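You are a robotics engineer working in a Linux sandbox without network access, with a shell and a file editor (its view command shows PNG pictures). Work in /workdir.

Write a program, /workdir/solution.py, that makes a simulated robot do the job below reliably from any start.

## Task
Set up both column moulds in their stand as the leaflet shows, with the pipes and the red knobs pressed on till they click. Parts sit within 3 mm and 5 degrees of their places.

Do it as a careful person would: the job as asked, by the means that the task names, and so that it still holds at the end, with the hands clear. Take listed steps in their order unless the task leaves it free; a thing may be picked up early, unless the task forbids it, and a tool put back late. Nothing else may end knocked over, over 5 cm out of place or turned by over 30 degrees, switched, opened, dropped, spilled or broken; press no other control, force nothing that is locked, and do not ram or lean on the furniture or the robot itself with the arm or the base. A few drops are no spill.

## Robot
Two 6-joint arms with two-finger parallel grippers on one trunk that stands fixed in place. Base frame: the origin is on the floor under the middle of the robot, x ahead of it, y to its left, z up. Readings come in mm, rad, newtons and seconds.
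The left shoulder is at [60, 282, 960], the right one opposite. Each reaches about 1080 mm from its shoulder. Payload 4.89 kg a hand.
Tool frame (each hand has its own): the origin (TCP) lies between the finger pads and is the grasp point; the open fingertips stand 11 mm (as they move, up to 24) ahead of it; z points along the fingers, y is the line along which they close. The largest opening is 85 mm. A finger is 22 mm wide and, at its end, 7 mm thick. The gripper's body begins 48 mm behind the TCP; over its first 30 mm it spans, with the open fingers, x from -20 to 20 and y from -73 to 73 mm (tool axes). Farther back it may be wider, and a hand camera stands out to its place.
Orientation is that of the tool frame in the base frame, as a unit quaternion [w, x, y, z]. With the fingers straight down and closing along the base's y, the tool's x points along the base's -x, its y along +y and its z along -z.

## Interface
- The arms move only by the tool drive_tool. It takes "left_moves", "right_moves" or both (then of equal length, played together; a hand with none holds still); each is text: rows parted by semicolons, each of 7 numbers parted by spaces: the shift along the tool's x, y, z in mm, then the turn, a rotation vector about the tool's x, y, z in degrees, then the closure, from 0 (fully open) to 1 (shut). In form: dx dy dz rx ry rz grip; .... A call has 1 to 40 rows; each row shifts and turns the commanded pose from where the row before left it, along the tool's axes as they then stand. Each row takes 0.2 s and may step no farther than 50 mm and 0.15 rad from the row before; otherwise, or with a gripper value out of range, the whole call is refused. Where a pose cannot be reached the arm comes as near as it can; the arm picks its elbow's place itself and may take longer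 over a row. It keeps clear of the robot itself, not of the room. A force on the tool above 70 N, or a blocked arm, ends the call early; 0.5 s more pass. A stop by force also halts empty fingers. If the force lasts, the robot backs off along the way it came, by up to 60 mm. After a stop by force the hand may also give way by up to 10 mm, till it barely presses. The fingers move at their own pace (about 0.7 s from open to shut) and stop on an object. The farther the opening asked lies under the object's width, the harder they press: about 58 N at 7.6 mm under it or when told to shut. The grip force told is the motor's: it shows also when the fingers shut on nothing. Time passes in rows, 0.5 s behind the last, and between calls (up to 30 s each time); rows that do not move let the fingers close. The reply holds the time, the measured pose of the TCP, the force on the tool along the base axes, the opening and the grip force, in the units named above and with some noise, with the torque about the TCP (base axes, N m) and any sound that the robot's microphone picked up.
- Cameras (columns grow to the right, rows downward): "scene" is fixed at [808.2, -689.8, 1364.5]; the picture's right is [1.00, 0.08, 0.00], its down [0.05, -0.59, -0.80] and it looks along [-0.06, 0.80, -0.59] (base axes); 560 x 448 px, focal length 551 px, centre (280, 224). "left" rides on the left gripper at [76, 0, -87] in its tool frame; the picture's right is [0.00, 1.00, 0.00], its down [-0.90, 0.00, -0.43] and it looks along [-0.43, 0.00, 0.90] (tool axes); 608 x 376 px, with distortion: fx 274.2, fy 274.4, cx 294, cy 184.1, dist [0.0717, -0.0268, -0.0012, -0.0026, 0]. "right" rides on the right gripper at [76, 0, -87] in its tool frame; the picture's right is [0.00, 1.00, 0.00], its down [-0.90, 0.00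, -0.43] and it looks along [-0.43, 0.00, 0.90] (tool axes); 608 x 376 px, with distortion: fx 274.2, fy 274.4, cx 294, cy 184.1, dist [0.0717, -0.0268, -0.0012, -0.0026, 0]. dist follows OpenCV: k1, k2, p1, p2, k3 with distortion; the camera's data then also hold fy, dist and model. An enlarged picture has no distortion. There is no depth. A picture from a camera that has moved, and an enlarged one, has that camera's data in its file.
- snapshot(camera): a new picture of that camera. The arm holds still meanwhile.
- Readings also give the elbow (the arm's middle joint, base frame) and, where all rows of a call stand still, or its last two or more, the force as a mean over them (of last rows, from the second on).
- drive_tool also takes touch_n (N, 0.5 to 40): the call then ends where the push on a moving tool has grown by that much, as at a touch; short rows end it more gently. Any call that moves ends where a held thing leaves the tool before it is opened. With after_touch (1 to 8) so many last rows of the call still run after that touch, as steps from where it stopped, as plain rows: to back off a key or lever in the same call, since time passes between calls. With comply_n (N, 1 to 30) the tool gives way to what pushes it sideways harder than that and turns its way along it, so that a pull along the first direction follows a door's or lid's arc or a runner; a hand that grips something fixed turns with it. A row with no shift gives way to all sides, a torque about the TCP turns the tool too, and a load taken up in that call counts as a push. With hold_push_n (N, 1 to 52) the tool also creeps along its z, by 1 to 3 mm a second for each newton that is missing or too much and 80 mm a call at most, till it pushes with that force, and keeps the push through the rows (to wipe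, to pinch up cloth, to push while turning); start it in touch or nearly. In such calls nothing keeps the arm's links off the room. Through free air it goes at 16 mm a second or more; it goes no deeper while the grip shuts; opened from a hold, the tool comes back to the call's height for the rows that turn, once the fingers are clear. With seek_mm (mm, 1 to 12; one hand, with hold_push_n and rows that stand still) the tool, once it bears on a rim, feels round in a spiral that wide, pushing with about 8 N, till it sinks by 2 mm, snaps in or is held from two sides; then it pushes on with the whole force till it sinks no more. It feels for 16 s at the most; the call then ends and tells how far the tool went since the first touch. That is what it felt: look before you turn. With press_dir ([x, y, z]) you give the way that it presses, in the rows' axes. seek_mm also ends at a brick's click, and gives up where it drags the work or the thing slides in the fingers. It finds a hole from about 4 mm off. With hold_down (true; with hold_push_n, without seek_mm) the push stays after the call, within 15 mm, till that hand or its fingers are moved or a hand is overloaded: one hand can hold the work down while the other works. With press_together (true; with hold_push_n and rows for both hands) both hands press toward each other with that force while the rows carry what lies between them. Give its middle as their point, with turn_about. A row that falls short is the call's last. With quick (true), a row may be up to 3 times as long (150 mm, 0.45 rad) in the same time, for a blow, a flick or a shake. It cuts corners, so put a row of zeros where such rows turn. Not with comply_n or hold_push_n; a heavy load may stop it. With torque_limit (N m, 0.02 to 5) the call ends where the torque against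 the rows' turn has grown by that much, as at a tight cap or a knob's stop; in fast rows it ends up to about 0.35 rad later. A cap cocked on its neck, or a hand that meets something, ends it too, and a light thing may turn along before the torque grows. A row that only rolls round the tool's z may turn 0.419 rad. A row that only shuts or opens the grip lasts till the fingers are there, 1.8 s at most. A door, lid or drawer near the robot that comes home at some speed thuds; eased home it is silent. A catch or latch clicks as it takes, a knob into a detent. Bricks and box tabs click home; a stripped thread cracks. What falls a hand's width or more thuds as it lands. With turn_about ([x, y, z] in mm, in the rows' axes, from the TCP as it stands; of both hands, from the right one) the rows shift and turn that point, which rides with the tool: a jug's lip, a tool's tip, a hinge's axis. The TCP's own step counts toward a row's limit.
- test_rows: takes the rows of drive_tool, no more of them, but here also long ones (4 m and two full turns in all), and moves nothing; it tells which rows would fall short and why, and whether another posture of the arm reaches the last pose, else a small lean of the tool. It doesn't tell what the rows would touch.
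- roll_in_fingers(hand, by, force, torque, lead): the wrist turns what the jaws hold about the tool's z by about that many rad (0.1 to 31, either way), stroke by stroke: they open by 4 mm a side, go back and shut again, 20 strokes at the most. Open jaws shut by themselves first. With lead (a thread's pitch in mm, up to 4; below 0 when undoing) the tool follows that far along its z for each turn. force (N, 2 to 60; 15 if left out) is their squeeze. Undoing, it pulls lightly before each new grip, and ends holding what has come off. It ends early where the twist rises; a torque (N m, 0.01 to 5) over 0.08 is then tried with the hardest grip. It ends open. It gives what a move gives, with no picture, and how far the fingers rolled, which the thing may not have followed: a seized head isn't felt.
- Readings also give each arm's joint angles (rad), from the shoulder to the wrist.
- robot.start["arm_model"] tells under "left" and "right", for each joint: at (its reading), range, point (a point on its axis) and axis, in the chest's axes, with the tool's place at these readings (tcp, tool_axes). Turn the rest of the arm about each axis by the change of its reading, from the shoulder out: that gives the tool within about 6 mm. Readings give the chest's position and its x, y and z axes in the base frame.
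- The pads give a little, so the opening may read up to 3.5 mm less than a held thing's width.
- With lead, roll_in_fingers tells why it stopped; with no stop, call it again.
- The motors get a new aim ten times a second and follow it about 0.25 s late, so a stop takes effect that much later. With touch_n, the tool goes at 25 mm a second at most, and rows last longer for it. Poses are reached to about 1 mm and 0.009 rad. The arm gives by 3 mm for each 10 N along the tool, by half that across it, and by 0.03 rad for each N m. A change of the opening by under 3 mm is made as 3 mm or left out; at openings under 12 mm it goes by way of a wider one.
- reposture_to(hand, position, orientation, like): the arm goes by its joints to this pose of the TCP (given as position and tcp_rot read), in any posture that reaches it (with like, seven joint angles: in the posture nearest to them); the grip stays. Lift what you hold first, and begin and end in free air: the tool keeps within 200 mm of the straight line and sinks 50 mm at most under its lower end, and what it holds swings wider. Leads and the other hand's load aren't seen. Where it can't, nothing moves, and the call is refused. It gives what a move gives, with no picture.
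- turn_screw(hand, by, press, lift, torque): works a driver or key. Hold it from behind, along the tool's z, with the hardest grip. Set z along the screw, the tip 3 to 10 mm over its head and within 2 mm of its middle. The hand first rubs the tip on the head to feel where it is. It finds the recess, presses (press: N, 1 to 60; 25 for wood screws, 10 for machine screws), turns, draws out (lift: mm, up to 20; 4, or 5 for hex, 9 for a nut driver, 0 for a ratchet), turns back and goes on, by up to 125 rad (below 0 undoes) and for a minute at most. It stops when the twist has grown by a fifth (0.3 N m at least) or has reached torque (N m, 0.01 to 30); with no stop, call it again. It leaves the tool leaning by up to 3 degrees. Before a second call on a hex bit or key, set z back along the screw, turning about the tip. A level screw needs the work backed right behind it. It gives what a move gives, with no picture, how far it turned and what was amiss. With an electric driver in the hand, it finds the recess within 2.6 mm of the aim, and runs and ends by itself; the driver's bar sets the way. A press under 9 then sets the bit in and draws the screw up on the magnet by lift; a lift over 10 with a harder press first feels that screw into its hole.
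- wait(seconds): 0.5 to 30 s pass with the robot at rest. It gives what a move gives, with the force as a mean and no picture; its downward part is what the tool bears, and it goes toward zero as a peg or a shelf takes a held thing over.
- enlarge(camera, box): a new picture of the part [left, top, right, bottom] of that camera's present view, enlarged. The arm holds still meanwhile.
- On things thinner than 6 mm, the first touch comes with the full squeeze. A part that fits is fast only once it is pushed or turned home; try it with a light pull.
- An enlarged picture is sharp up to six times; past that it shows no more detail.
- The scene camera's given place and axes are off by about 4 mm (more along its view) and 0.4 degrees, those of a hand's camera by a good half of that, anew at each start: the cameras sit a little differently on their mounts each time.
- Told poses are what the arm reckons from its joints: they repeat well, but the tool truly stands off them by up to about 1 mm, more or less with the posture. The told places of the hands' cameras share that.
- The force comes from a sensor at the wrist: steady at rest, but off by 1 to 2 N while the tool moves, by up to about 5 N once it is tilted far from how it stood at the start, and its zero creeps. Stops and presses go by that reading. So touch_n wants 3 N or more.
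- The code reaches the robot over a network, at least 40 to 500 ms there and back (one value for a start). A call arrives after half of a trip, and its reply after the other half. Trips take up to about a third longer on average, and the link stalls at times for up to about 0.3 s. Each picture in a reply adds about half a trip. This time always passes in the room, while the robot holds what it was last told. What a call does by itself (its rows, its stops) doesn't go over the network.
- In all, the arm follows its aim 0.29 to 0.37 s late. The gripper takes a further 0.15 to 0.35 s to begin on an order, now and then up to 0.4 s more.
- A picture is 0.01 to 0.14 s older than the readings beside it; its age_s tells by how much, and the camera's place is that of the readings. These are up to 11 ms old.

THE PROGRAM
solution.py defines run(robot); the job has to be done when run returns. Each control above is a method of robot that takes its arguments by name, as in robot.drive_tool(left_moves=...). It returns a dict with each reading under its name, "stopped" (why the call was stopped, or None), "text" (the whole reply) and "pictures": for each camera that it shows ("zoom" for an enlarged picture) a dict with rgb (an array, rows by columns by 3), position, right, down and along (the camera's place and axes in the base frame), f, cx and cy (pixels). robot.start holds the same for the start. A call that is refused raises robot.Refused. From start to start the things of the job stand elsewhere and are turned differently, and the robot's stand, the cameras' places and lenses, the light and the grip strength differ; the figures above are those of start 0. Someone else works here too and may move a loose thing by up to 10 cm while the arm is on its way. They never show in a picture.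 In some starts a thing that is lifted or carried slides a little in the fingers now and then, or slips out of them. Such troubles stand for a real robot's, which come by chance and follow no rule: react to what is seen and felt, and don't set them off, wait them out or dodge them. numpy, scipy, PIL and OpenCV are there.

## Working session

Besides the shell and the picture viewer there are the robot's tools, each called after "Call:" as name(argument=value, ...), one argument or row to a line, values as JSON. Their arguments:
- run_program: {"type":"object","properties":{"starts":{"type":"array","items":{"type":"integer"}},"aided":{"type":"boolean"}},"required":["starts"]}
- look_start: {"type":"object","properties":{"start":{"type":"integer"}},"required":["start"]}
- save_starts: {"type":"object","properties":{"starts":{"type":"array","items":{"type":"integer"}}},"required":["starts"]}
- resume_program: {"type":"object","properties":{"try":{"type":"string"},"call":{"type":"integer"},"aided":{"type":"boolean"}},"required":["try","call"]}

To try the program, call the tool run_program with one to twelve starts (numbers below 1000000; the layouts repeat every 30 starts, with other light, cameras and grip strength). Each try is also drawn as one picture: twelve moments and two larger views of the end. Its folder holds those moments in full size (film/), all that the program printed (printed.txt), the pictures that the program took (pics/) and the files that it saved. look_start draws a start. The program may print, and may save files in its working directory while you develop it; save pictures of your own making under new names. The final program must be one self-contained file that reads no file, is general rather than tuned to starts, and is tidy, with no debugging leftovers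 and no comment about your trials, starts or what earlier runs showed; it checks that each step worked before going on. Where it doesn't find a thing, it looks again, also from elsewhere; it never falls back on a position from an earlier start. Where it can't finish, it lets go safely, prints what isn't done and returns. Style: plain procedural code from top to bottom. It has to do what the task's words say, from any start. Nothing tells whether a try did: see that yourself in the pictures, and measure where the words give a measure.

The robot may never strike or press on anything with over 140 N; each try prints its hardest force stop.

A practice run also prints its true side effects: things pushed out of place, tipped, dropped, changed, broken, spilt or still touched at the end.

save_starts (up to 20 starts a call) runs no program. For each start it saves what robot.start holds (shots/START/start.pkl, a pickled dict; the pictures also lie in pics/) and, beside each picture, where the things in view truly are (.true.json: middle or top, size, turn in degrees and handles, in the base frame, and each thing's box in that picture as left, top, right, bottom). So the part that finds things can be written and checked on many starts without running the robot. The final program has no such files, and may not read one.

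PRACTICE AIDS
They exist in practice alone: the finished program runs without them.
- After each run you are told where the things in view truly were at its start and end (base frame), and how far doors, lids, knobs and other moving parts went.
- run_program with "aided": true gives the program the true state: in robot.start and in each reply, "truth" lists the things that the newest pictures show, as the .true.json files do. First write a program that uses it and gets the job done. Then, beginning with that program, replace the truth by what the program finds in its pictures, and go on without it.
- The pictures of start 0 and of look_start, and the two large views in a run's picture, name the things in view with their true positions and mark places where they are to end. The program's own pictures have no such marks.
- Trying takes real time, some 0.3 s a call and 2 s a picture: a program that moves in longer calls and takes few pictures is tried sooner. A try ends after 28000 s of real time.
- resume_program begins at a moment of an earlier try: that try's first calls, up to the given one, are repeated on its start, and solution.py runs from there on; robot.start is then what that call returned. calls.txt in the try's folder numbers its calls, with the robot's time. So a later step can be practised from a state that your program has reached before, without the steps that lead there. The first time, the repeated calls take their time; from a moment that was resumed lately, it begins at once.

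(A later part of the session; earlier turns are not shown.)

```bash
cd /workdir && wc -l src/*.py && cat build.sh && cat src/a_head.py src/b_motion.py
```

```text
  182 src/a_head.py
  106 src/b_motion.py
  499 src/c_vision.py
  218 src/d_plan.py
  438 src/e_job.py
   67 src/x_collect.py
  123 src/z_dbg.py
 1633 total
#!/bin/bash
cd /workdir
cat src/a_head.py src/b_motion.py src/c_vision.py src/d_plan.py src/e_job.py > solution.py
[ "$1" = dbg ] && cat src/z_dbg.py >> solution.py
python3 -m py_compile solution.py && python3 -m pyflakes solution.py 2>/dev/null | grep -v redefinition
wc -l solution.py
"""Set up two pull-through column moulds: cups, pipes, rods, lids and knobs, in that order.

Lengths are in mm, in the base frame. A pose is a pair (position, rotation matrix). A part's frame
has its origin in the middle of its foot and z along its axis, as it stands in the finished mould.
"""
import cv2
import numpy as np
from scipy.optimize import least_squares
from scipy.spatial.transform import Rotation

UP = np.array([0.0, 0.0, 1.0])
HANDS = ("left", "right")
OTHER = {"left": "right", "right": "left"}
SIDE = {"left": 1.0, "right": -1.0}

# The robot: arm lengths, the hand camera in the tool frame, the fingertips' lead by opening.
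UPPER_ARM, FOREARM, WRIST_ASIDE, WRIST_LINK, WRIST_TO_TCP = 425.0, 392.0, 135.0, 100.0, 242.0
CAMERA_AT = np.array([76.0, 0.0, -87.0])
CAMERA_AXES = Rotation.from_euler("y", 25.5, degrees=True).as_matrix()[[1, 0, 2]] * [[1], [-1], [1]]
AIM = np.array([-np.sin(np.radians(13)), 0.0, np.cos(np.radians(13))])
TRUNK_FRONT, TRUNK_HALF_WIDTH, ROLL_LIMIT, PARK_HEIGHT = 150.0, 330.0, 168.0, 1130.0
FULL_OPENING = 85.0
TIP_LEAD = ([0, 25, 40, 55, 70, 85], [24.2, 23.8, 22.6, 20.3, 16.6, 11.3])

# The things. A profile runs up the outside as (radius, height). A ring is an edge on an end face:
# (radius, height, how steeply it must be seen, below 0 from underneath). A core is a cylinder
# (radius, from, to) that lies within the part's outside.
ORDER = ("cup", "pipe", "rod", "lid", "knob")
PROFILE = {
    "cup": [(0, 0), (28.2, 0), (29, 1), (29, 25), (0, 25)],
    "pipe": [(0, 0), (25, 0), (25, 110), (0, 110)],
    "rod": [(0, 0), (21, 0), (21, 4), (3, 4), (3, 154), (2.2, 155), (0, 155)],
    "lid": [(0, 0), (21, 0), (22, 1.5), (22, 7), (28, 7), (28, 17), (27.2, 18), (0, 18)],
    "knob": [(0, 0), (7.8, 0), (12, 5), (11.9, 18.2), (10.7, 20.8), (8.5, 22), (0, 22)],
}
RINGS = {
    "cup": [(26.9, 25, 0.25)],
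    "pipe": [(23, 110, 0.25), (23, 0, -0.25)],
    "rod": [],
    "lid": [(21.4, 18, 0.25), (8.5, 11.8, 0.6), (3.7, 11.8, 0.6), (19, 0, -0.25), (8.5, 0, -0.25)],
    "knob": [(12, 5, -1.5), (7.8, 0, -0.6), (5, 0, -0.25), (3.2, 2.2, -1.2)],
}
CORES = {"cup": [(29, 1, 25)], "pipe": [(25, 0, 110)], "rod": [(21, 0, 4), (3, 4, 154)],
         "lid": [(21, 0, 7), (28, 7, 17)], "knob": [(7.8, 0, 5), (11.8, 5, 18.5)]}
RADIUS = {kind: max(r for r, _ in PROFILE[kind]) for kind in ORDER}
LENGTH = {kind: max(h for _, h in PROFILE[kind]) for kind in ORDER}
# In the mould: the height of a part's foot over the stand's top, and how deep it goes into what takes it.
SEAT = {"cup": -12.0, "pipe": -8.0, "rod": -8.0, "lid": 95.0, "knob": 135.0}
ENTRY = {"cup": 12.0, "pipe": 21.0, "rod": 110.0, "lid": 7.0, "knob": 12.0}
# In the hand: the width between the pads, and grips as (height on the axis, the fingertips' reach past it).
WIDTH = {"cup": 58.0, "pipe": 50.0, "rod": 6.0, "lid": 56.0, "knob": 24.0}
GRIPS = {"cup": [(19, 4.5), (21, 2), (12.5, 4)], "pipe": [(80, 14), (93, 14), (93, 5), (66, 10)],
         "rod": [(140, 12), (140, 4), (140, 0.5)], "lid": [(12, 6), (12, 3), (14, 1)],
         "knob": [(12, 7), (12, 3.5), (13, 0.5)]}
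STAND_TOP, STAND_HALF, HOLE_APART, HOLE_RADIUS = 20.0, (100.0, 50.0), 104.0, 29.8
BOARD = 9.0
LEAFLET_HALF, LEAFLET_SLOPE, LEAFLET_DEPTH = (153.0, 210.0), 60.0, 193.0
NOMINAL_TABLE = 740.0
APPROACH = 45.0
SURE = {"cup": 0.5, "pipe": 0.42, "rod": 0.55, "lid": 0.5, "knob": 0.5}
SAMPLES = 14
RANDOM = np.random.default_rng(0)

state = {}


# ---------------------------------------------------------------- geometry

def unit(v):
    return v / (np.linalg.norm(v, axis=-1, keepdims=True) + 1e-12)


def turn(rotvec):
    return Rotation.from_rotvec(rotvec).as_matrix()


def spin(degrees):
    return turn(UP * np.radians(degrees))


def rotvec(R):
    return Rotation.from_matrix(R).as_rotvec()


def angle(a, b):
    return np.degrees(np.arccos(np.clip(unit(a) @ unit(b), -1, 1)))


def swing(a, b):
    """The smallest rotation that takes direction a to direction b."""
    axis = np.cross(unit(a), unit(b))
    if np.linalg.norm(axis) < 1e-9:
        axis = np.cross(a, [0.0, 1.0, 0.0] if abs(unit(a)[1]) < 0.9 else UP)
    return turn(unit(axis) * np.radians(angle(a, b)))


def ramp(x, low, high):
    return np.clip((x - low) / (high - low), 0, 1)


def circle(radius, count):
    angles = np.linspace(0, 2 * np.pi, count, endpoint=False)
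    return radius * np.stack([np.cos(angles), np.sin(angles), 0 * angles], 1)


def fingers_down(yaw=0.0, tilt=0.0):
    """Tool orientation; a positive tilt lifts the camera's side."""
    return spin(yaw) @ np.diag([-1.0, 1.0, -1.0]) @ turn([0, np.radians(tilt), 0])


def level(v):
    return np.asarray(v) * [1.0, 1.0, 0.0]


def apart(a, b):
    return np.linalg.norm(level(a - b), axis=-1)


def to_base(pose, points):
    return pose[0] + np.asarray(points) @ pose[1].T


def to_local(pose, points):
    return (points - pose[0]) @ pose[1]


def chained(outer, inner):
    return to_base(outer, inner[0]), outer[1] @ inner[1]


def inverse(pose):
    return -pose[0] @ pose[1], pose[1].T


def relative(outer, pose):
    return chained(inverse(outer), pose)


def heading_of(v):
    return np.degrees(np.arctan2(v[1], v[0]))


def at_height(pose, height):
    return level(pose[0]) + height * UP, pose[1]


def shifted(pose, by):
    return pose[0] + by, pose[1]


def between(a, b, share):
    return a[0] + share * (b[0] - a[0]), turn(share * rotvec(b[1] @ a[1].T)) @ a[1]


def steps_between(a, b, step, step_turn):
    count = max(np.linalg.norm(b[0] - a[0]) / step, np.linalg.norm(rotvec(b[1] @ a[1].T)) / step_turn, 1)
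    count = int(np.ceil(count))
    return [between(a, b, (k + 1) / count) for k in range(count)]


def tip_lead(opening):
    return float(np.interp(opening, *TIP_LEAD))


def gripper_boxes(opening):
    """Low and high corners of the hand's boxes in the tool frame: eight for the fingers, then four for the body."""
    y, tip = opening / 2, tip_lead(opening)
    halves = [((-11, y, tip - 38), (11, y + 7.5, tip)), ((-11, y, tip - 42), (11, y + 13, tip - 6)),
              ((-18, y * 0.6 + 5, -70), (18, y + 33, tip - 42)), ((-20, 0, -95), (20, y * 0.2 + 63, -55))]
    boxes = []
    for low, high in halves:
        boxes += [(low, high), ((low[0], -high[1], low[2]), (high[0], -low[1], high[2]))]
    boxes += [((-20, -42, -100), (20, 42, -48)), ((-39, -39, -240), (39, 39, -100)),
              ((-55, -19, -120), (-30, 19, -80)), ((38, -16, -126), (101, 16, -81))]
    return np.array(boxes, float)


def corners(boxes):
    return np.stack([np.stack([boxes[:, i, 0], boxes[:, j, 1], boxes[:, k, 2]], -1)
                     for i in (0, 1) for j in (0, 1) for k in (0, 1)], 1)


# ---------------------------------------------------------------- moving

def tool(hand):
    w, x, y, z = state["reading"][hand + "_tcp_rot"]
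    return np.array(state["reading"][hand + "_position"], float), Rotation.from_quat([x, y, z, w]).as_matrix()


def opening(hand):
    return float(state["reading"][hand + "_opening"])


def note(reply):
    """Keep a reply's readings and any click that was heard."""
    if "left_position" in reply:
        state["reading"] = reply
    sounds = [line for line in reply["text"].split("\n") if line.startswith("heard")]
    state["clicks"] += sum("snap" in line or "click" in line for line in sounds)
    return reply


def rows_for(hand, path, step, step_turn, pause=2):
    """Rows that lead through the path's poses, with still rows after each of them."""
    closure = np.clip(1 - state["asked"][hand] / FULL_OPENING, 0, 1)
    rows, last = [], state["aim"][hand]
    for goal in path:
        for pose in steps_between(last, goal, step, step_turn) + [goal] * pause:
            move = [*to_local(last, pose[0]), *np.degrees(rotvec(last[1].T @ pose[1])), closure]
            rows.append(" ".join(f"{value:.4f}" for value in move))
            last = pose
    return rows


def drive(hand, path, step=42.0, **options):
    """Move through the poses of a path. Returns None on arrival, else why the hand stopped."""
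    rows = rows_for(hand, path, step, 0.14)
    for first in range(0, len(rows), 40):
        reply = note(state["robot"].drive_tool(**{hand + "_moves": ";".join(rows[first:first + 40])}, **options))
        if reply["stopped"]:
            break
    goal, now = path[-1], tool(hand)
    short = np.linalg.norm(now[0] - goal[0]) > 3 or np.linalg.norm(rotvec(now[1] @ goal[1].T)) > 0.02
    if reply["stopped"] or short:
        state["aim"][hand] = now
        return reply["stopped"] or "fell short"
    state["aim"][hand] = between(goal, now, 0.25)
    return None


def settle(hand, goal):
    """Move to a pose near by as exactly as the arm can."""
    for _ in range(3):
        stop = drive(hand, [goal])
        if stop not in (None, "fell short") or np.linalg.norm(tool(hand)[0] - goal[0]) < 0.7:
            return stop
        state["aim"][hand] = tool(hand)[0], state["aim"][hand][1]
    return stop


def rise(hand, height):
    for _ in range(3):
        if tool(hand)[0][2] < height - 5:
            drive(hand, [at_height(state["aim"][hand], height)])


def stand_still(hand, count, **options):
    row = rows_for(hand, [state["aim"][hand]], 42.0, 0.14)[0]
    note(state["robot"].drive_tool(**{hand + "_moves": ";".join([row] * count)}, **options))


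def set_opening(hand, width):
    width = float(np.clip(width, 0, FULL_OPENING))
    if width != state["asked"][hand]:
        state["asked"][hand] = width
        stand_still(hand, 1)


def reaches(hand, path):
    """Ask the robot whether the arm can follow a path."""
    rows = rows_for(hand, path, 1000.0, 1.0, 0)
    return not state["robot"].test_rows(**{hand + "_moves": ";".join(rows[:40])}).get(hand + " hand would fall short")


def posture(hand, pose):
    """The arm's links as spheres (centre, radius) and its wrist's roll in degrees; None out of reach."""
    base, z = state["shoulder"][hand], pose[1][:, 2]
    wrist = pose[0] - WRIST_TO_TCP * z
    out = apart(wrist, base)
    if out < WRIST_ASIDE + 60:
        return None
    ahead = spin(SIDE[hand] * np.degrees(np.arcsin(WRIST_ASIDE / out))) @ unit(level(wrist - base))
    across = np.cross(UP, ahead)
    link = unit(np.cross(z, across))
    knee = wrist - WRIST_LINK * link
    forward, rise = (knee - base) @ ahead, knee[2] - base[2]
    span = np.hypot(forward, rise)
    if not 190 < span < UPPER_ARM + FOREARM - 8 or abs(z @ across) > 0.9:
        return None
    lift = np.arctan2(rise, forward) + np.arccos((UPPER_ARM ** 2 + span ** 2 - FOREARM ** 2) / (2 * UPPER_ARM * span))
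    elbow = base + UPPER_ARM * (np.cos(lift) * ahead + np.sin(lift) * UP)
    joint = knee + SIDE[hand] * WRIST_ASIDE * across
    spheres = [(*(wrist + 60 * z), 45), (*wrist, 62), (*knee, 62), (*joint, 62)]
    spheres += [(*(joint + share * (elbow - joint)), 52) for share in (0.2, 0.4, 0.6, 0.8, 1.0)]
    roll = np.degrees(np.arctan2(pose[1][:, 1] @ link, -pose[1][:, 0] @ link))
    return np.array(spheres), roll
```

```bash
cd /workdir && cat src/c_vision.py
```

```text
# ---------------------------------------------------------------- pictures

def make_view(hand, picture):
    axes = np.array([picture["right"], picture["down"], picture["along"]], float)
    return {"hand": hand, "rgb": np.asarray(picture["rgb"], np.float32), "at": np.array(picture["position"], float),
            "axes": Rotation.from_matrix(axes).as_matrix(), "f": picture["f"],
            "centre": np.array([picture["cx"], picture["cy"]]), "tool": tool(hand), "opening": opening(hand)}


def look(hand, point, radius):
    """An enlarged view from the hand's camera that shows so many mm above and below a point."""
    lens = state["robot"].start["pictures"][hand]
    height, width = lens["rgb"].shape[:2]
    x, y, z = CAMERA_AXES @ (to_local(tool(hand), point) - CAMERA_AT)
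    scale = lens["f"] / max(z, 40.0)
    half = np.array([width / height, 1.0]) * np.clip(radius * scale, height / 12, height / 2)
    middle = np.clip([lens["cx"] + x * scale, lens["cy"] + y * scale], half, [width, height] - half)
    box = [int(round(edge)) for edge in (*(middle - half), *(middle + half))]
    return make_view(hand, state["robot"].enlarge(camera=hand, box=box)["pictures"]["zoom"])


def camera(view):
    """The camera's place and axes, corrected for how it really sits on the hand."""
    mount = state["mount"][view["hand"]]
    return view["at"] + mount[:3] @ view["axes"], turn(mount[3:]) @ view["axes"]


def project(view, points):
    eye, axes = camera(view)
    local = (points - eye) @ axes.T
    depth = np.maximum(local[..., 2], 1e-3)
    return view["centre"] + view["f"] * local[..., :2] / depth[..., None], depth


def tints(rgb):
    logs = np.log(cv2.GaussianBlur(rgb, (0, 0), 0.7) + 20)
    return logs[..., 0] - logs[..., 2], logs[..., 1] - (logs[..., 0] + logs[..., 2]) / 2


def colour_cast(views):
    """How much too warm a camera's pictures are, judged by the blue mat."""
    warm = np.concatenate([tints(view["rgb"])[0][view["rgb"].max(2) < 235] for view in views])
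    return float(np.median(warm[warm < -0.1]) + 0.30) if np.mean(warm < -0.1) > 0.05 else 0.0


def likeness(view, kind):
    """How much each pixel looks like a kind of thing, from 0 to 1."""
    if kind not in view:
        warm, green = tints(view["rgb"])
        bright = cv2.GaussianBlur(view["rgb"].mean(2), (0, 0), 0.7)
        warm = warm - state["cast"][view["hand"]] * ramp(bright, 255, 230) * ramp(bright, 0, 60)
        plain = ramp(np.abs(green - 0.02), 0.13, 0.08)
        grey = plain * ramp(np.abs(warm), 0.17, 0.08)
        view[kind] = {
            "mat": lambda: plain * ramp(warm, -0.06, -0.15),
            "wood": lambda: plain * ramp(warm, 0.08, 0.2),
            "stand": lambda: plain * ramp(warm, 0.12, 0.32),
            "cup": lambda: np.maximum(grey * ramp(bright, 190, 130), ramp(bright, 35, 20)),
            "pipe": lambda: grey * ramp(bright, 30, 110),
            "leaflet": lambda: grey * ramp(bright, 80, 140),
            "rod": lambda: ramp(green, -0.06, -0.2) * ramp(warm + green, 0.0, -0.12),
            "lid": lambda: ramp(green - 0.06 * warm, 0.05, 0.12) * ramp(warm, 0.05, 0.15),
            "knob": lambda: ramp(green, -0.03, -0.1) * ramp(warm + green, 0.0, 0.1),
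        }[kind]().astype(np.float32)
    return view[kind]


def slab(start, way, low, high):
    """Where rays enter and leave the space between two parallel planes, as shares of their length."""
    way = np.where(np.abs(way) < 1e-9, 1e-9, way)
    a, b = (low - start) / way, (high - start) / way
    return np.minimum(a, b), np.maximum(a, b)


def behind_part(kind, pose, points, eye):
    start = to_local(pose, points)
    way = to_local(pose, eye) - start
    a, b = (way[:, :2] ** 2).sum(1) + 1e-9, (way[:, :2] * start[:, :2]).sum(1)
    covered = np.zeros(len(points), bool)
    for radius, low, high in CORES[kind]:
        square = b ** 2 - a * ((start[:, :2] ** 2).sum(1) - (radius - 0.3) ** 2)
        root = np.sqrt(np.maximum(square, 0))
        enter, leave = slab(start[:, 2], way[:, 2], low + 0.2, high - 0.2)
        covered |= np.maximum(np.maximum(enter, (-b - root) / a), 0) < np.minimum(np.minimum(leave, (-b + root) / a), 1)
    return covered


def leaflet_face(pose):
    rotation = pose[1] @ turn([0, -np.radians(LEAFLET_SLOPE), 0])
    return pose[0] + LEAFLET_HALF[0] * rotation[:, 0], rotation


def behind_hand_or_leaflet(view, points):
    eye = camera(view)[0]
    boxes = gripper_boxes(view["opening"])[:9]
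    start = to_local(view["tool"], eye)
    way = (to_local(view["tool"], points) - start)[:, None]
    enter, leave = slab(start, way, boxes[:, 0] - [2, 0, 2], boxes[:, 1] + [2, 0, 2])
    covered = (np.maximum(enter.max(2), 0) < np.minimum(leave.min(2), 1)).any(1)
    if state["leaflet"] is not None:
        face, half = leaflet_face(state["leaflet"]), np.array([*LEAFLET_HALF, 0]) + [5, 5, 2]
        start = to_local(face, eye)
        enter, leave = slab(start, to_local(face, points) - start, -half, half)
        covered |= np.maximum(enter.max(1), 0) < np.minimum(leave.min(1), 1)
    return covered


def in_sight(view, points, margin=4):
    pixels, depth = project(view, points)
    size = np.array(view["rgb"].shape[1::-1])
    return (pixels >= margin).all(1) & (pixels < size - margin).all(1) & (depth > 20) & ~behind_hand_or_leaflet(view, points)


# ---------------------------------------------------------------- outlines and their fit

def part_outline(kind, pose, eye):
    """A round part's edges as seen from an eye: points, tangents, outward ways, which are silhouette."""
    local_eye = to_local(pose, eye)
    frame = pose[0], pose[1] @ spin(heading_of(local_eye))
    away, above = np.hypot(*local_eye[:2]) + 1e-6, local_eye[2]
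    profile = np.array(PROFILE[kind], float)
    normals = unit(np.diff(profile, axis=0)[:, ::-1] * [1, -1])
    pieces = []

    def add(points, tangents, outward, silhouette):
        pieces.append(np.column_stack(np.broadcast_arrays(*points.T, *tangents.T, *outward.T, silhouette)))

    for k in range(1, len(profile) - 1):
        (radius, height), before, after = profile[k], normals[k - 1], normals[k]
        if before[0] * after[1] - before[1] * after[0] > 0:
            ring = circle(1.0, int(np.clip(radius * 2.4, 24, 60)))
            facing = [n[0] * (away * ring[:, 0] - radius) + n[1] * (above - height) > 0 for n in (before, after)]
            rim = facing[0] != facing[1]
            shown = rim | (facing[0] & (before @ after < 0.5))
            hidden_face = np.where(facing[0][:, None], after, before)
            outward = ring * hidden_face[:, :1] + UP * hidden_face[:, 1:]
            add((radius * ring + height * UP)[shown], np.cross(UP, ring)[shown], outward[shown], rim[shown])
        if after[0] > 0.1 and abs(limb := (radius + after[1] / after[0] * (height - above)) / away) < 1:
            run = profile[k + 1] - profile[k]
            count = int(np.hypot(*run) / 3)
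            spots = profile[k] + np.outer((np.arange(count) + 0.5) / max(count, 1), run)
            for side in (1, -1):
                way = np.array([limb, side * np.sqrt(1 - limb ** 2), 0])
                add(spots[:, :1] * way + spots[:, 1:] * UP, run[0] * way + run[1] * UP, way, True)
    outer = sum(len(piece) for piece in pieces)
    for radius, height, steepness in RINGS[kind]:
        if (above - height) / steepness > away:
            ring = circle(1.0, int(np.clip(radius * 2.4, 20, 60)))
            add(radius * ring + height * UP, np.cross(UP, ring), ring, False)
    table = np.vstack(pieces)
    points = to_base(frame, table[:, :3])
    shown = ~behind_part(kind, pose, points, eye) | (np.arange(len(table)) >= outer)
    return points[shown], table[shown, 3:6] @ frame[1].T, table[shown, 6:9] @ frame[1].T, table[shown, 9] > 0


def flat_outline(kind, pose):
    """The same for the stand's top with its holes, and for the leaflet's face."""
    points, outward, half = [], [], STAND_HALF
    if kind == "stand":
        points += [circle(HOLE_RADIUS, 60) + [side * HOLE_APART / 2, 0, 0] for side in (1, -1)]
        outward += [-circle(1.0, 60)] * 2
    else:
        pose, half = leaflet_face(pose), LEAFLET_HALF
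    for way in circle(1.0, 4):
        points.append((way + np.outer(np.linspace(-0.9, 0.9, 20), np.cross(UP, way))) * [*half, 0])
        outward.append(np.tile(way, (20, 1)))
    outward = np.vstack(outward) @ pose[1].T
    return to_base(pose, np.vstack(points)), np.cross(pose[1][:, 2], outward), outward, np.ones(len(outward), bool)


def edge_lines(kind, pose, view, reach, covers):
    """Short lines across a thing's expected edges, and the picture's colours along them."""
    eye, axes = camera(view)
    points, tangents, outward, silhouette = part_outline(kind, pose, eye) if kind in ORDER else flat_outline(kind, pose)
    shown = in_sight(view, points) & (points[:, 2] > state["table"] - 12)
    for cover in covers:
        shown &= ~behind_part(*cover, points, eye)
    if not shown.any():
        return None
    points, silhouette = points[shown], silhouette[shown]
    across = unit(np.cross(tangents[shown], points - eye))
    across *= np.where((across * outward[shown]).sum(1) < 0, -1, 1)[:, None]
    pixel = np.linalg.norm(points - eye, axis=1).mean() / view["f"]
    step = max(reach, 5 * pixel) / SAMPLES
    offsets = step * np.arange(-SAMPLES, SAMPLES + 1)
    grid = project(view, points[:, None] + offsets[:, None] * across[:, None])[0].astype(np.float32)
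    colours, like = (cv2.remap(image, grid[..., 0], grid[..., 1], cv2.INTER_LINEAR, borderMode=cv2.BORDER_REPLICATE)
                     for image in (view["rgb"], likeness(view, kind)))
    if kind == "rod":
        silhouette = silhouette & (to_local(pose, points)[:, 2] < 3.1)
    return {"points": points, "across": across, "silhouette": silhouette, "colours": colours, "like": like,
            "step": np.full(len(points), step), "pixel": np.full(len(points), pixel)}


def gather_lines(kind, pose, views, reach, covers=()):
    found = [lines for view in views if (lines := edge_lines(kind, pose, view, reach, covers))]
    return {key: np.concatenate([lines[key] for lines in found]) for key in found[0]} if found else None


def responses(lines):
    """Along each line: how much the thing's colour ends there, and how sharply any colour changes."""
    like, colours = lines["like"], lines["colours"]
    ends = -cv2.filter2D(like, -1, np.sign(np.arange(-4, 5, dtype=np.float32))[None] / 4, borderType=cv2.BORDER_REPLICATE)
    change = cv2.filter2D(colours, -1, np.array([[-1, -1.5, 0, 1.5, 1]], np.float32) / 2.5, borderType=cv2.BORDER_REPLICATE)
    change = np.linalg.norm(change, axis=2) / (colours.mean((1, 2)) + 40)[:, None]
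    return ends * lines["silhouette"][:, None], change


def nearest_edges(lines, expected, width):
    """For each line the place in mm and the strength, 0 to 1, of the edge that fits best."""
    ends, change = responses(lines)
    left, middle, right = change[:, :-2], change[:, 1:-1], change[:, 2:]
    peak = (middle >= left) & (middle > right)
    finer = np.where(peak, (left - right) / np.minimum(2 * (left + right - 2 * middle), -1e-9), 0)
    places = (np.arange(1 - SAMPLES, SAMPLES) + finer) * lines["step"][:, None]
    strength = peak * middle ** 2 / (middle ** 2 + 0.12 ** 2) * ramp(middle / (change.max(1, keepdims=True) + 1e-9), 0.1, 0.5)
    strength *= ramp(ends[:, 1:-1], -0.6, -0.1)
    best = (strength * np.exp(-0.5 * ((places - expected[:, None]) / width[:, None]) ** 2)).argmax(1)
    rows = np.arange(len(best))
    return places[rows, best], strength[rows, best]


def middle_of(kind, pose):
    return to_base(pose, UP * LENGTH.get(kind, 0) / 2)


def moved(kind, pose, change):
    middle, rotation = middle_of(kind, pose), turn(change[3:])
    return middle + change[:3] + rotation @ (pose[0] - middle), rotation @ pose[1]


def freedom(shift, degrees, axes=np.eye(3)):
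    """How far a pose may be off along and about three axes, as the columns of a 6 x 6 matrix."""
    return np.kron(np.eye(2), axes) * np.concatenate([np.broadcast_to(shift, 3), np.radians(np.broadcast_to(degrees, 3))])


def leverage(kind, pose, lines, spread):
    return np.hstack([lines["across"], np.cross(lines["points"] - middle_of(kind, pose), lines["across"])]) @ spread


def search(kind, pose, views, spread, stages, covers=()):
    """Move a pose, by sampling, to where its outline bounds the thing's colour and lies on edges."""
    total, score = np.zeros(6), -1.0
    for reach in stages:
        now = moved(kind, pose, spread @ total)
        lines = gather_lines(kind, now, views, reach, covers)
        if lines is None or len(lines["step"]) < 20:
            return pose, -1.0
        lines = {key: value[::1 + len(value) // 260] for key, value in lines.items()}
        ends, change = responses(lines)
        table = ends * min(reach / 8, 1) + 0.5 * change ** 2 / (change ** 2 + 0.25 ** 2)
        table[:, [0, -1]] = 0
        table = (table - 0.15 * ~lines["silhouette"][:, None]) / max(lines["silhouette"].mean(), 0.5)
        lever = leverage(kind, now, lines, spread) / lines["step"][:, None]
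        mean = np.zeros(6)
        root = np.linalg.cholesky(np.linalg.inv(np.eye(6) + lever.T @ lever / len(lever) / (0.25 * SAMPLES) ** 2))
        for _ in range(5):
            tries = np.vstack([mean, mean + RANDOM.standard_normal((120, 6)) @ root.T])
            places = np.clip(tries @ lever.T + SAMPLES + 0.5, 0, 2 * SAMPLES).astype(int)
            scores = table[np.arange(len(table)), places].mean(1) - 0.008 * ((total + tries) ** 2).sum(1)
            elite = tries[np.argsort(-scores)[:15]]
            mean, score = elite.mean(0), scores.max()
            root = np.linalg.cholesky(0.7 * np.cov(elite.T) + 0.3 * root @ root.T + 1e-10 * np.eye(6))
        total = total + mean
    return moved(kind, pose, spread @ total), float(score)


def polish(kind, pose, views, spread, covers=()):
    """Least squares on the edges next to a pose's outline. Also gives the share of it that lies on edges."""
    total, support = np.zeros(6), 0.0
    for width in (2.0, 1.2, 0.8):
        now = moved(kind, pose, spread @ total)
        lines = gather_lines(kind, now, views, 2.5, covers)
        if lines is None or len(lines["step"]) < 20:
            return pose, 0.0
        lever, noise = leverage(kind, now, lines, spread), np.maximum(0.7 * lines["pixel"], 0.3)
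        change = np.zeros(6)
        for _ in range(3):
            places, strength = nearest_edges(lines, lever @ change, 1.5 * width * noise)
            weight = strength / (1 + ((places - lever @ change) / (width * noise)) ** 2) ** 2 / noise ** 2 / 8
            change = np.linalg.solve(np.eye(6) + (lever.T * weight) @ lever, (lever.T * weight) @ places - total)
        support = float(np.mean(strength * np.exp(-0.5 * ((places - lever @ change) / (1.5 * noise)) ** 2)))
        total = total + change
    return moved(kind, pose, spread @ total), support


def fit(kind, pose, views, spread, reach, covers=()):
    """A thing's pose near a guess that is up to `reach` mm off, and how well the views bear it out."""
    stages = [r for r in (24, 14, 14, 8, 4, 2.5) if r <= max(2 * reach, 4)]
    return polish(kind, search(kind, pose, views, spread, stages, covers)[0], views, spread, covers)


# ---------------------------------------------------------------- finding things

def ground_map(views, kind, height, middle, half, cell):
    """A kind's likeness on a level plane (rows along y), and how many eyes see each cell."""
    count = int(2 * half / cell) + 1
    corner = np.array([middle[0] - half, middle[1] - half, height])
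    total, seen, eyes = np.zeros((count, count), np.float32), np.zeros((count, count), np.float32), {}
    for view in views:
        eye, axes = camera(view)
        lens = np.array([[view["f"], 0, view["centre"][0]], [0, view["f"], view["centre"][1]], [0, 0, 1]])
        warp = lens @ axes @ np.column_stack([[cell, 0, 0], [0, cell, 0], corner - eye])
        if view.get("masked") is not state["leaflet"] or "open" not in view:
            rows, columns = np.mgrid[3:view["rgb"].shape[0]:6, 3:view["rgb"].shape[1]:6]
            rays = np.stack([columns, rows, 0 * rows + 1], -1).reshape(-1, 3) @ np.linalg.inv(lens).T @ axes
            ends = eye + rays * ((state["table"] - eye[2]) / np.minimum(rays[:, 2], -1e-3))[:, None]
            free = ~behind_hand_or_leaflet(view, ends) & (unit(rays)[:, 2] < -0.4)
            free = cv2.erode(free.reshape(rows.shape).astype(np.float32), np.ones((3, 3)))
            view["open"], view["masked"] = cv2.resize(free, view["rgb"].shape[1::-1]), state["leaflet"]
        like, free = (cv2.warpPerspective(image, warp, (count, count), flags=cv2.INTER_LINEAR | cv2.WARP_INVERSE_MAP)
                      for image in (likeness(view, kind), view["open"]))
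        total, seen = total + like * free, seen + free
        key = tuple(np.round(eye / 20))
        eyes[key] = np.maximum(eyes.get(key, 0), free)
    return total / np.maximum(seen, 1e-3), sum(eyes.values()), corner


def matches(views, kind, height, middle, half, cell, shape, size, headings, count):
    """The places and headings where a shape (+1 inside, -1 round it) fits a kind's ground map best."""
    like, eyes, corner = ground_map(views, kind, height, middle, half, cell)
    known = (eyes > 0.5).astype(np.float32)
    y, x = np.mgrid[-size:size + cell:cell, -size:size + cell:cell]
    best, best_heading = np.full(like.shape, -1.0), np.zeros(like.shape)
    for heading in headings:
        c, s = np.cos(np.radians(heading)), np.sin(np.radians(heading))
        signs, score = shape(c * x + s * y, c * y - s * x), 0
        for sign in (1, -1):
            kernel = (signs == sign) / np.sum(signs == sign)
            score = score + sign * cv2.filter2D(like * known, -1, kernel) / np.maximum(cv2.filter2D(known, -1, kernel), 0.7)
        best_heading[score > best] = heading
        best = np.maximum(best, score)
    best[eyes < 1.5] = -1
    found = []
    for _ in range(count):
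        row, column = np.unravel_index(best.argmax(), best.shape)
        found.append((corner + [column * cell, row * cell, 0], best_heading[row, column], best[row, column]))
        cv2.circle(best, (int(column), int(row)), int(24 / cell), -1.0, -1)
    return found


def oblong(x, y, half_x, half_y, band):
    return 2 * ((abs(x) < half_x) & (abs(y) < half_y)) - 1 * ((abs(x) < half_x + band) & (abs(y) < half_y + band))


def stand_shape(x, y):
    return np.where(np.hypot(abs(x) - HOLE_APART / 2, y) < HOLE_RADIUS, -1, oblong(x, y, *STAND_HALF, 8))


def leaflet_shape(x, y):
    return oblong(x - 25, y, 25, LEAFLET_HALF[1], 22) * (x < 50) * ((x < 25) | (abs(y) < LEAFLET_HALF[1]))


def find_stand(views, middle, half):
    best, best_support = None, 0.45
    for place, heading, score in matches(views, "stand", state["table"] + STAND_TOP, middle, half, 3, stand_shape, 123,
                                         range(0, 180, 5), 3):
        pose, support = fit("stand", (place, spin(heading)), views, freedom([8, 8, 8], [0, 0, 4]), 8)
        if score > 0.4 and support > best_support:
            best, best_support = pose, support
    return best


def find_leaflet(views):
    """The middle of the leaflet's lower edge, with x toward its back; it faces the stand."""
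    stand = state["stand"][0]
    for place, heading, score in matches(views, "leaflet", state["table"], stand, 520, 4, leaflet_shape, 240,
                                         range(-90, 91, 3), 4):
        pose = place, spin(heading)
        if score > 0.4 and to_local(pose, stand)[0] < -50:
            fits = [search("leaflet", (to_base(pose, [0, aside, 0]), pose[1]), views, freedom([12, 12, 1], [0, 0, 3]), (36, 20, 10))
                    for aside in (-50, -25, 0, 25, 50)]
            return max(fits, key=lambda found: found[1])[0]
    return None


def calibrate(hand, views):
    """Adjust the camera's mount and the stand's pose till views from several sides agree."""
    start, numbers = state["stand"], np.zeros(10)
    spread = np.array([2.5, 2.5, 2.5, 0.005, 0.005, 0.005, 20, 20, 2.0, 0.2])
    start = np.array([*start[0][:2], NOMINAL_TABLE + STAND_TOP]), start[1]

    def apply(values):
        values = values * spread
        state["mount"][hand] = values[:6]
        return start[0] + values[6:9], turn(UP * values[9]) @ start[1]

    sightings = []
    for view in views:
        pose, support = fit("stand", state["stand"], [view], freedom(4, [0.5, 0.5, 2]), 7)
        lines = gather_lines("stand", pose, [view], 2.5)
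        if support > 0.4:
            places, strength = nearest_edges(lines, 0 * lines["step"], 0 * lines["step"] + 0.6)
            good = (strength > 0.5) & (abs(places) < 0.8)
            points, across = lines["points"][good], lines["across"][good]
            seen = project(view, points + places[good, None] * across)[0]
            normal = unit(project(view, points + across)[0] - project(view, points)[0])
            sightings.append((view, to_local(pose, points), seen, normal * lines["pixel"][good, None]))

    def misfit(values):
        pose = apply(values)
        return np.concatenate([values] + [((project(view, to_base(pose, points))[0] - seen) * normal).sum(1) / 1.5
                                          for view, points, seen, normal in sightings])

    if len(sightings) < 3:
        return False
    state["stand"] = apply(least_squares(misfit, numbers).x)
    state["table"] = state["stand"][0][2] - STAND_TOP
    return True


def attitudes(kind, place, heading):
    """The ways a part may rest with its middle over a place."""
    lying = [heading] if kind == "pipe" else range(0, 360, 15 if kind == "rod" else 45)
    axes = [UP] if kind in ("pipe", "rod") else [UP, -UP]
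    axes = [] if kind == "pipe" and heading is not None else axes
    slopes = {"rod": [-0.12], "knob": [0.0, -0.7, 0.8]}.get(kind, [0.0])
    axes += [unit(spin(way)[:, 0] + slope * UP) for way in lying for slope in slopes if way is not None]
    poses = []
    for axis in axes:
        pose = level(place - axis * (0 if kind == "rod" else LENGTH[kind] / 2)), swing(UP, axis)
        poses.append(at_height(pose, state["table"] + BOARD / 2 - lowest(kind, pose)))
    return poses


def seeds(kind, views, middle, half):
    """Guesses at parts of a kind: place, heading (of a lying pipe) and score."""
    radius, floor = RADIUS[kind], state["table"] + BOARD / 2
    height = floor + {"rod": 4, "pipe": 45}.get(kind, LENGTH[kind] / 2)
    found = [(place, None, score) for place, _, score in matches(
        views, kind, height, middle, half, 2, lambda x, y: 2 * (np.hypot(x, y) < radius) - 1 * (np.hypot(x, y) < radius + 16),
        radius + 17 - (radius + 17) % 2, [0], 4)]
    if kind == "pipe":
        found += matches(views, kind, floor + radius, middle, half, 3, lambda x, y: oblong(x, y, 55, 25, 12), 78,
                         range(0, 180, 10), 4)
    return [seed for seed in found if seed[2] > {"rod": 0.1, "lid": 0.15}.get(kind, 0.25)]


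def resting_freedom(kind, pose):
    tilt = 4 if kind in ("rod", "pipe") and pose[1][2, 2] > 0.9 else 12
    return freedom([8, 8, 5], [tilt, tilt, 12])


def lowest(kind, pose):
    profile, axis = np.array(PROFILE[kind]), pose[1][:, 2]
    return pose[0][2] + np.min(profile[:, 1] * axis[2] - profile[:, 0] * np.hypot(*axis[:2]))


def merit(kind, pose, views, covers=()):
    """About 1 where a pose's outline bounds the part's colour and lies on edges, under 0.4 where not."""
    wide, close = (gather_lines(kind, pose, views, reach, covers) for reach in (8, 2.5))
    if wide is None or wide["silhouette"].sum() < 12:
        return 0.0
    outer, noise = wide["silhouette"], np.maximum(close["pixel"], 0.45)
    places, strength = nearest_edges(close, 0 * noise, noise)
    on_edge = strength * np.exp(-0.5 * (places / noise) ** 2)
    inner = np.sum(on_edge[~outer] - (0.6 if kind == "knob" else 0.3)) / max(outer.sum(), np.sum(~outer))
    return float(0.5 * responses(wide)[0][outer, SAMPLES].mean() + 0.5 * on_edge[outer].mean() + 0.4 * inner)


def best_attitude(kind, views, guesses):
    """The best of several guesses at one part, fitted: (merit, pose)."""
    rough = [search(kind, pose, views, resting_freedom(kind, pose), (14, 10)) for pose in guesses]
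    fits = [(-1.0, guesses[0])]
    for pose, _ in rough[:2] + sorted(rough[2:], key=lambda found: -found[1])[:2]:
        starts = [(pose, resting_freedom(kind, pose), 0.0)]
        if abs(pose[1][2, 2]) > 0.97:
            plumb = rotvec(swing(pose[1][:, 2], UP * pose[1][2, 2]))
            starts.append((moved(kind, pose, np.array([0, 0, 0, *plumb])), freedom(5, 0.3), 0.02))
        for start, spread, bonus in starts:
            fitted = fit(kind, start, views, spread, 4)[0]
            if -5 < lowest(kind, fitted) - state["table"] < 30:
                fits.append((merit(kind, fitted, views) + bonus + 0.03 * (fitted[1][2, 2] > 0.8), fitted))
    return max(fits, key=lambda found: found[0])


def overlapping(kind, a, b):
    along = np.outer(np.linspace(0.1, 0.9, 9), UP * LENGTH[kind])
    gaps = np.linalg.norm(to_base(a, along)[:, None] - to_base(b, along), axis=2)
    return gaps.min() < (1.5 * RADIUS[kind] if kind != "rod" else 6) or np.linalg.norm(a[0] - b[0]) < RADIUS[kind]


def find_parts(kind, views, middle, half):
    """The poses of the loose parts of a kind that the views show, the surest first."""
    found = []
    for place, heading, _ in seeds(kind, views, middle, half):
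        sharpest = {}
        for view in sorted(views, key=lambda view: np.linalg.norm(view["at"] - place) / view["f"]):
            if in_sight(view, place + circle(RADIUS[kind], 6)).mean() > 0.8:
                sharpest.setdefault(tuple(np.round(view["at"] / 20)), view)
        if len(sharpest) > 1:
            found.append(best_attitude(kind, list(sharpest.values())[:3], attitudes(kind, place, heading)))
    parts, fitted = [], [pose for other, pose in fitted_parts() if other == kind]
    for value, pose in sorted(found, key=lambda part: -part[0]):
        in_hole = any(apart(pose[0], hole(column)) < 20 for column in (0, 1)) and lowest(kind, pose) < state["table"] + 5
        if value > SURE[kind] and not in_hole and not any(overlapping(kind, pose, other) for other in parts + fitted):
            parts.append(pose)
    return parts
```

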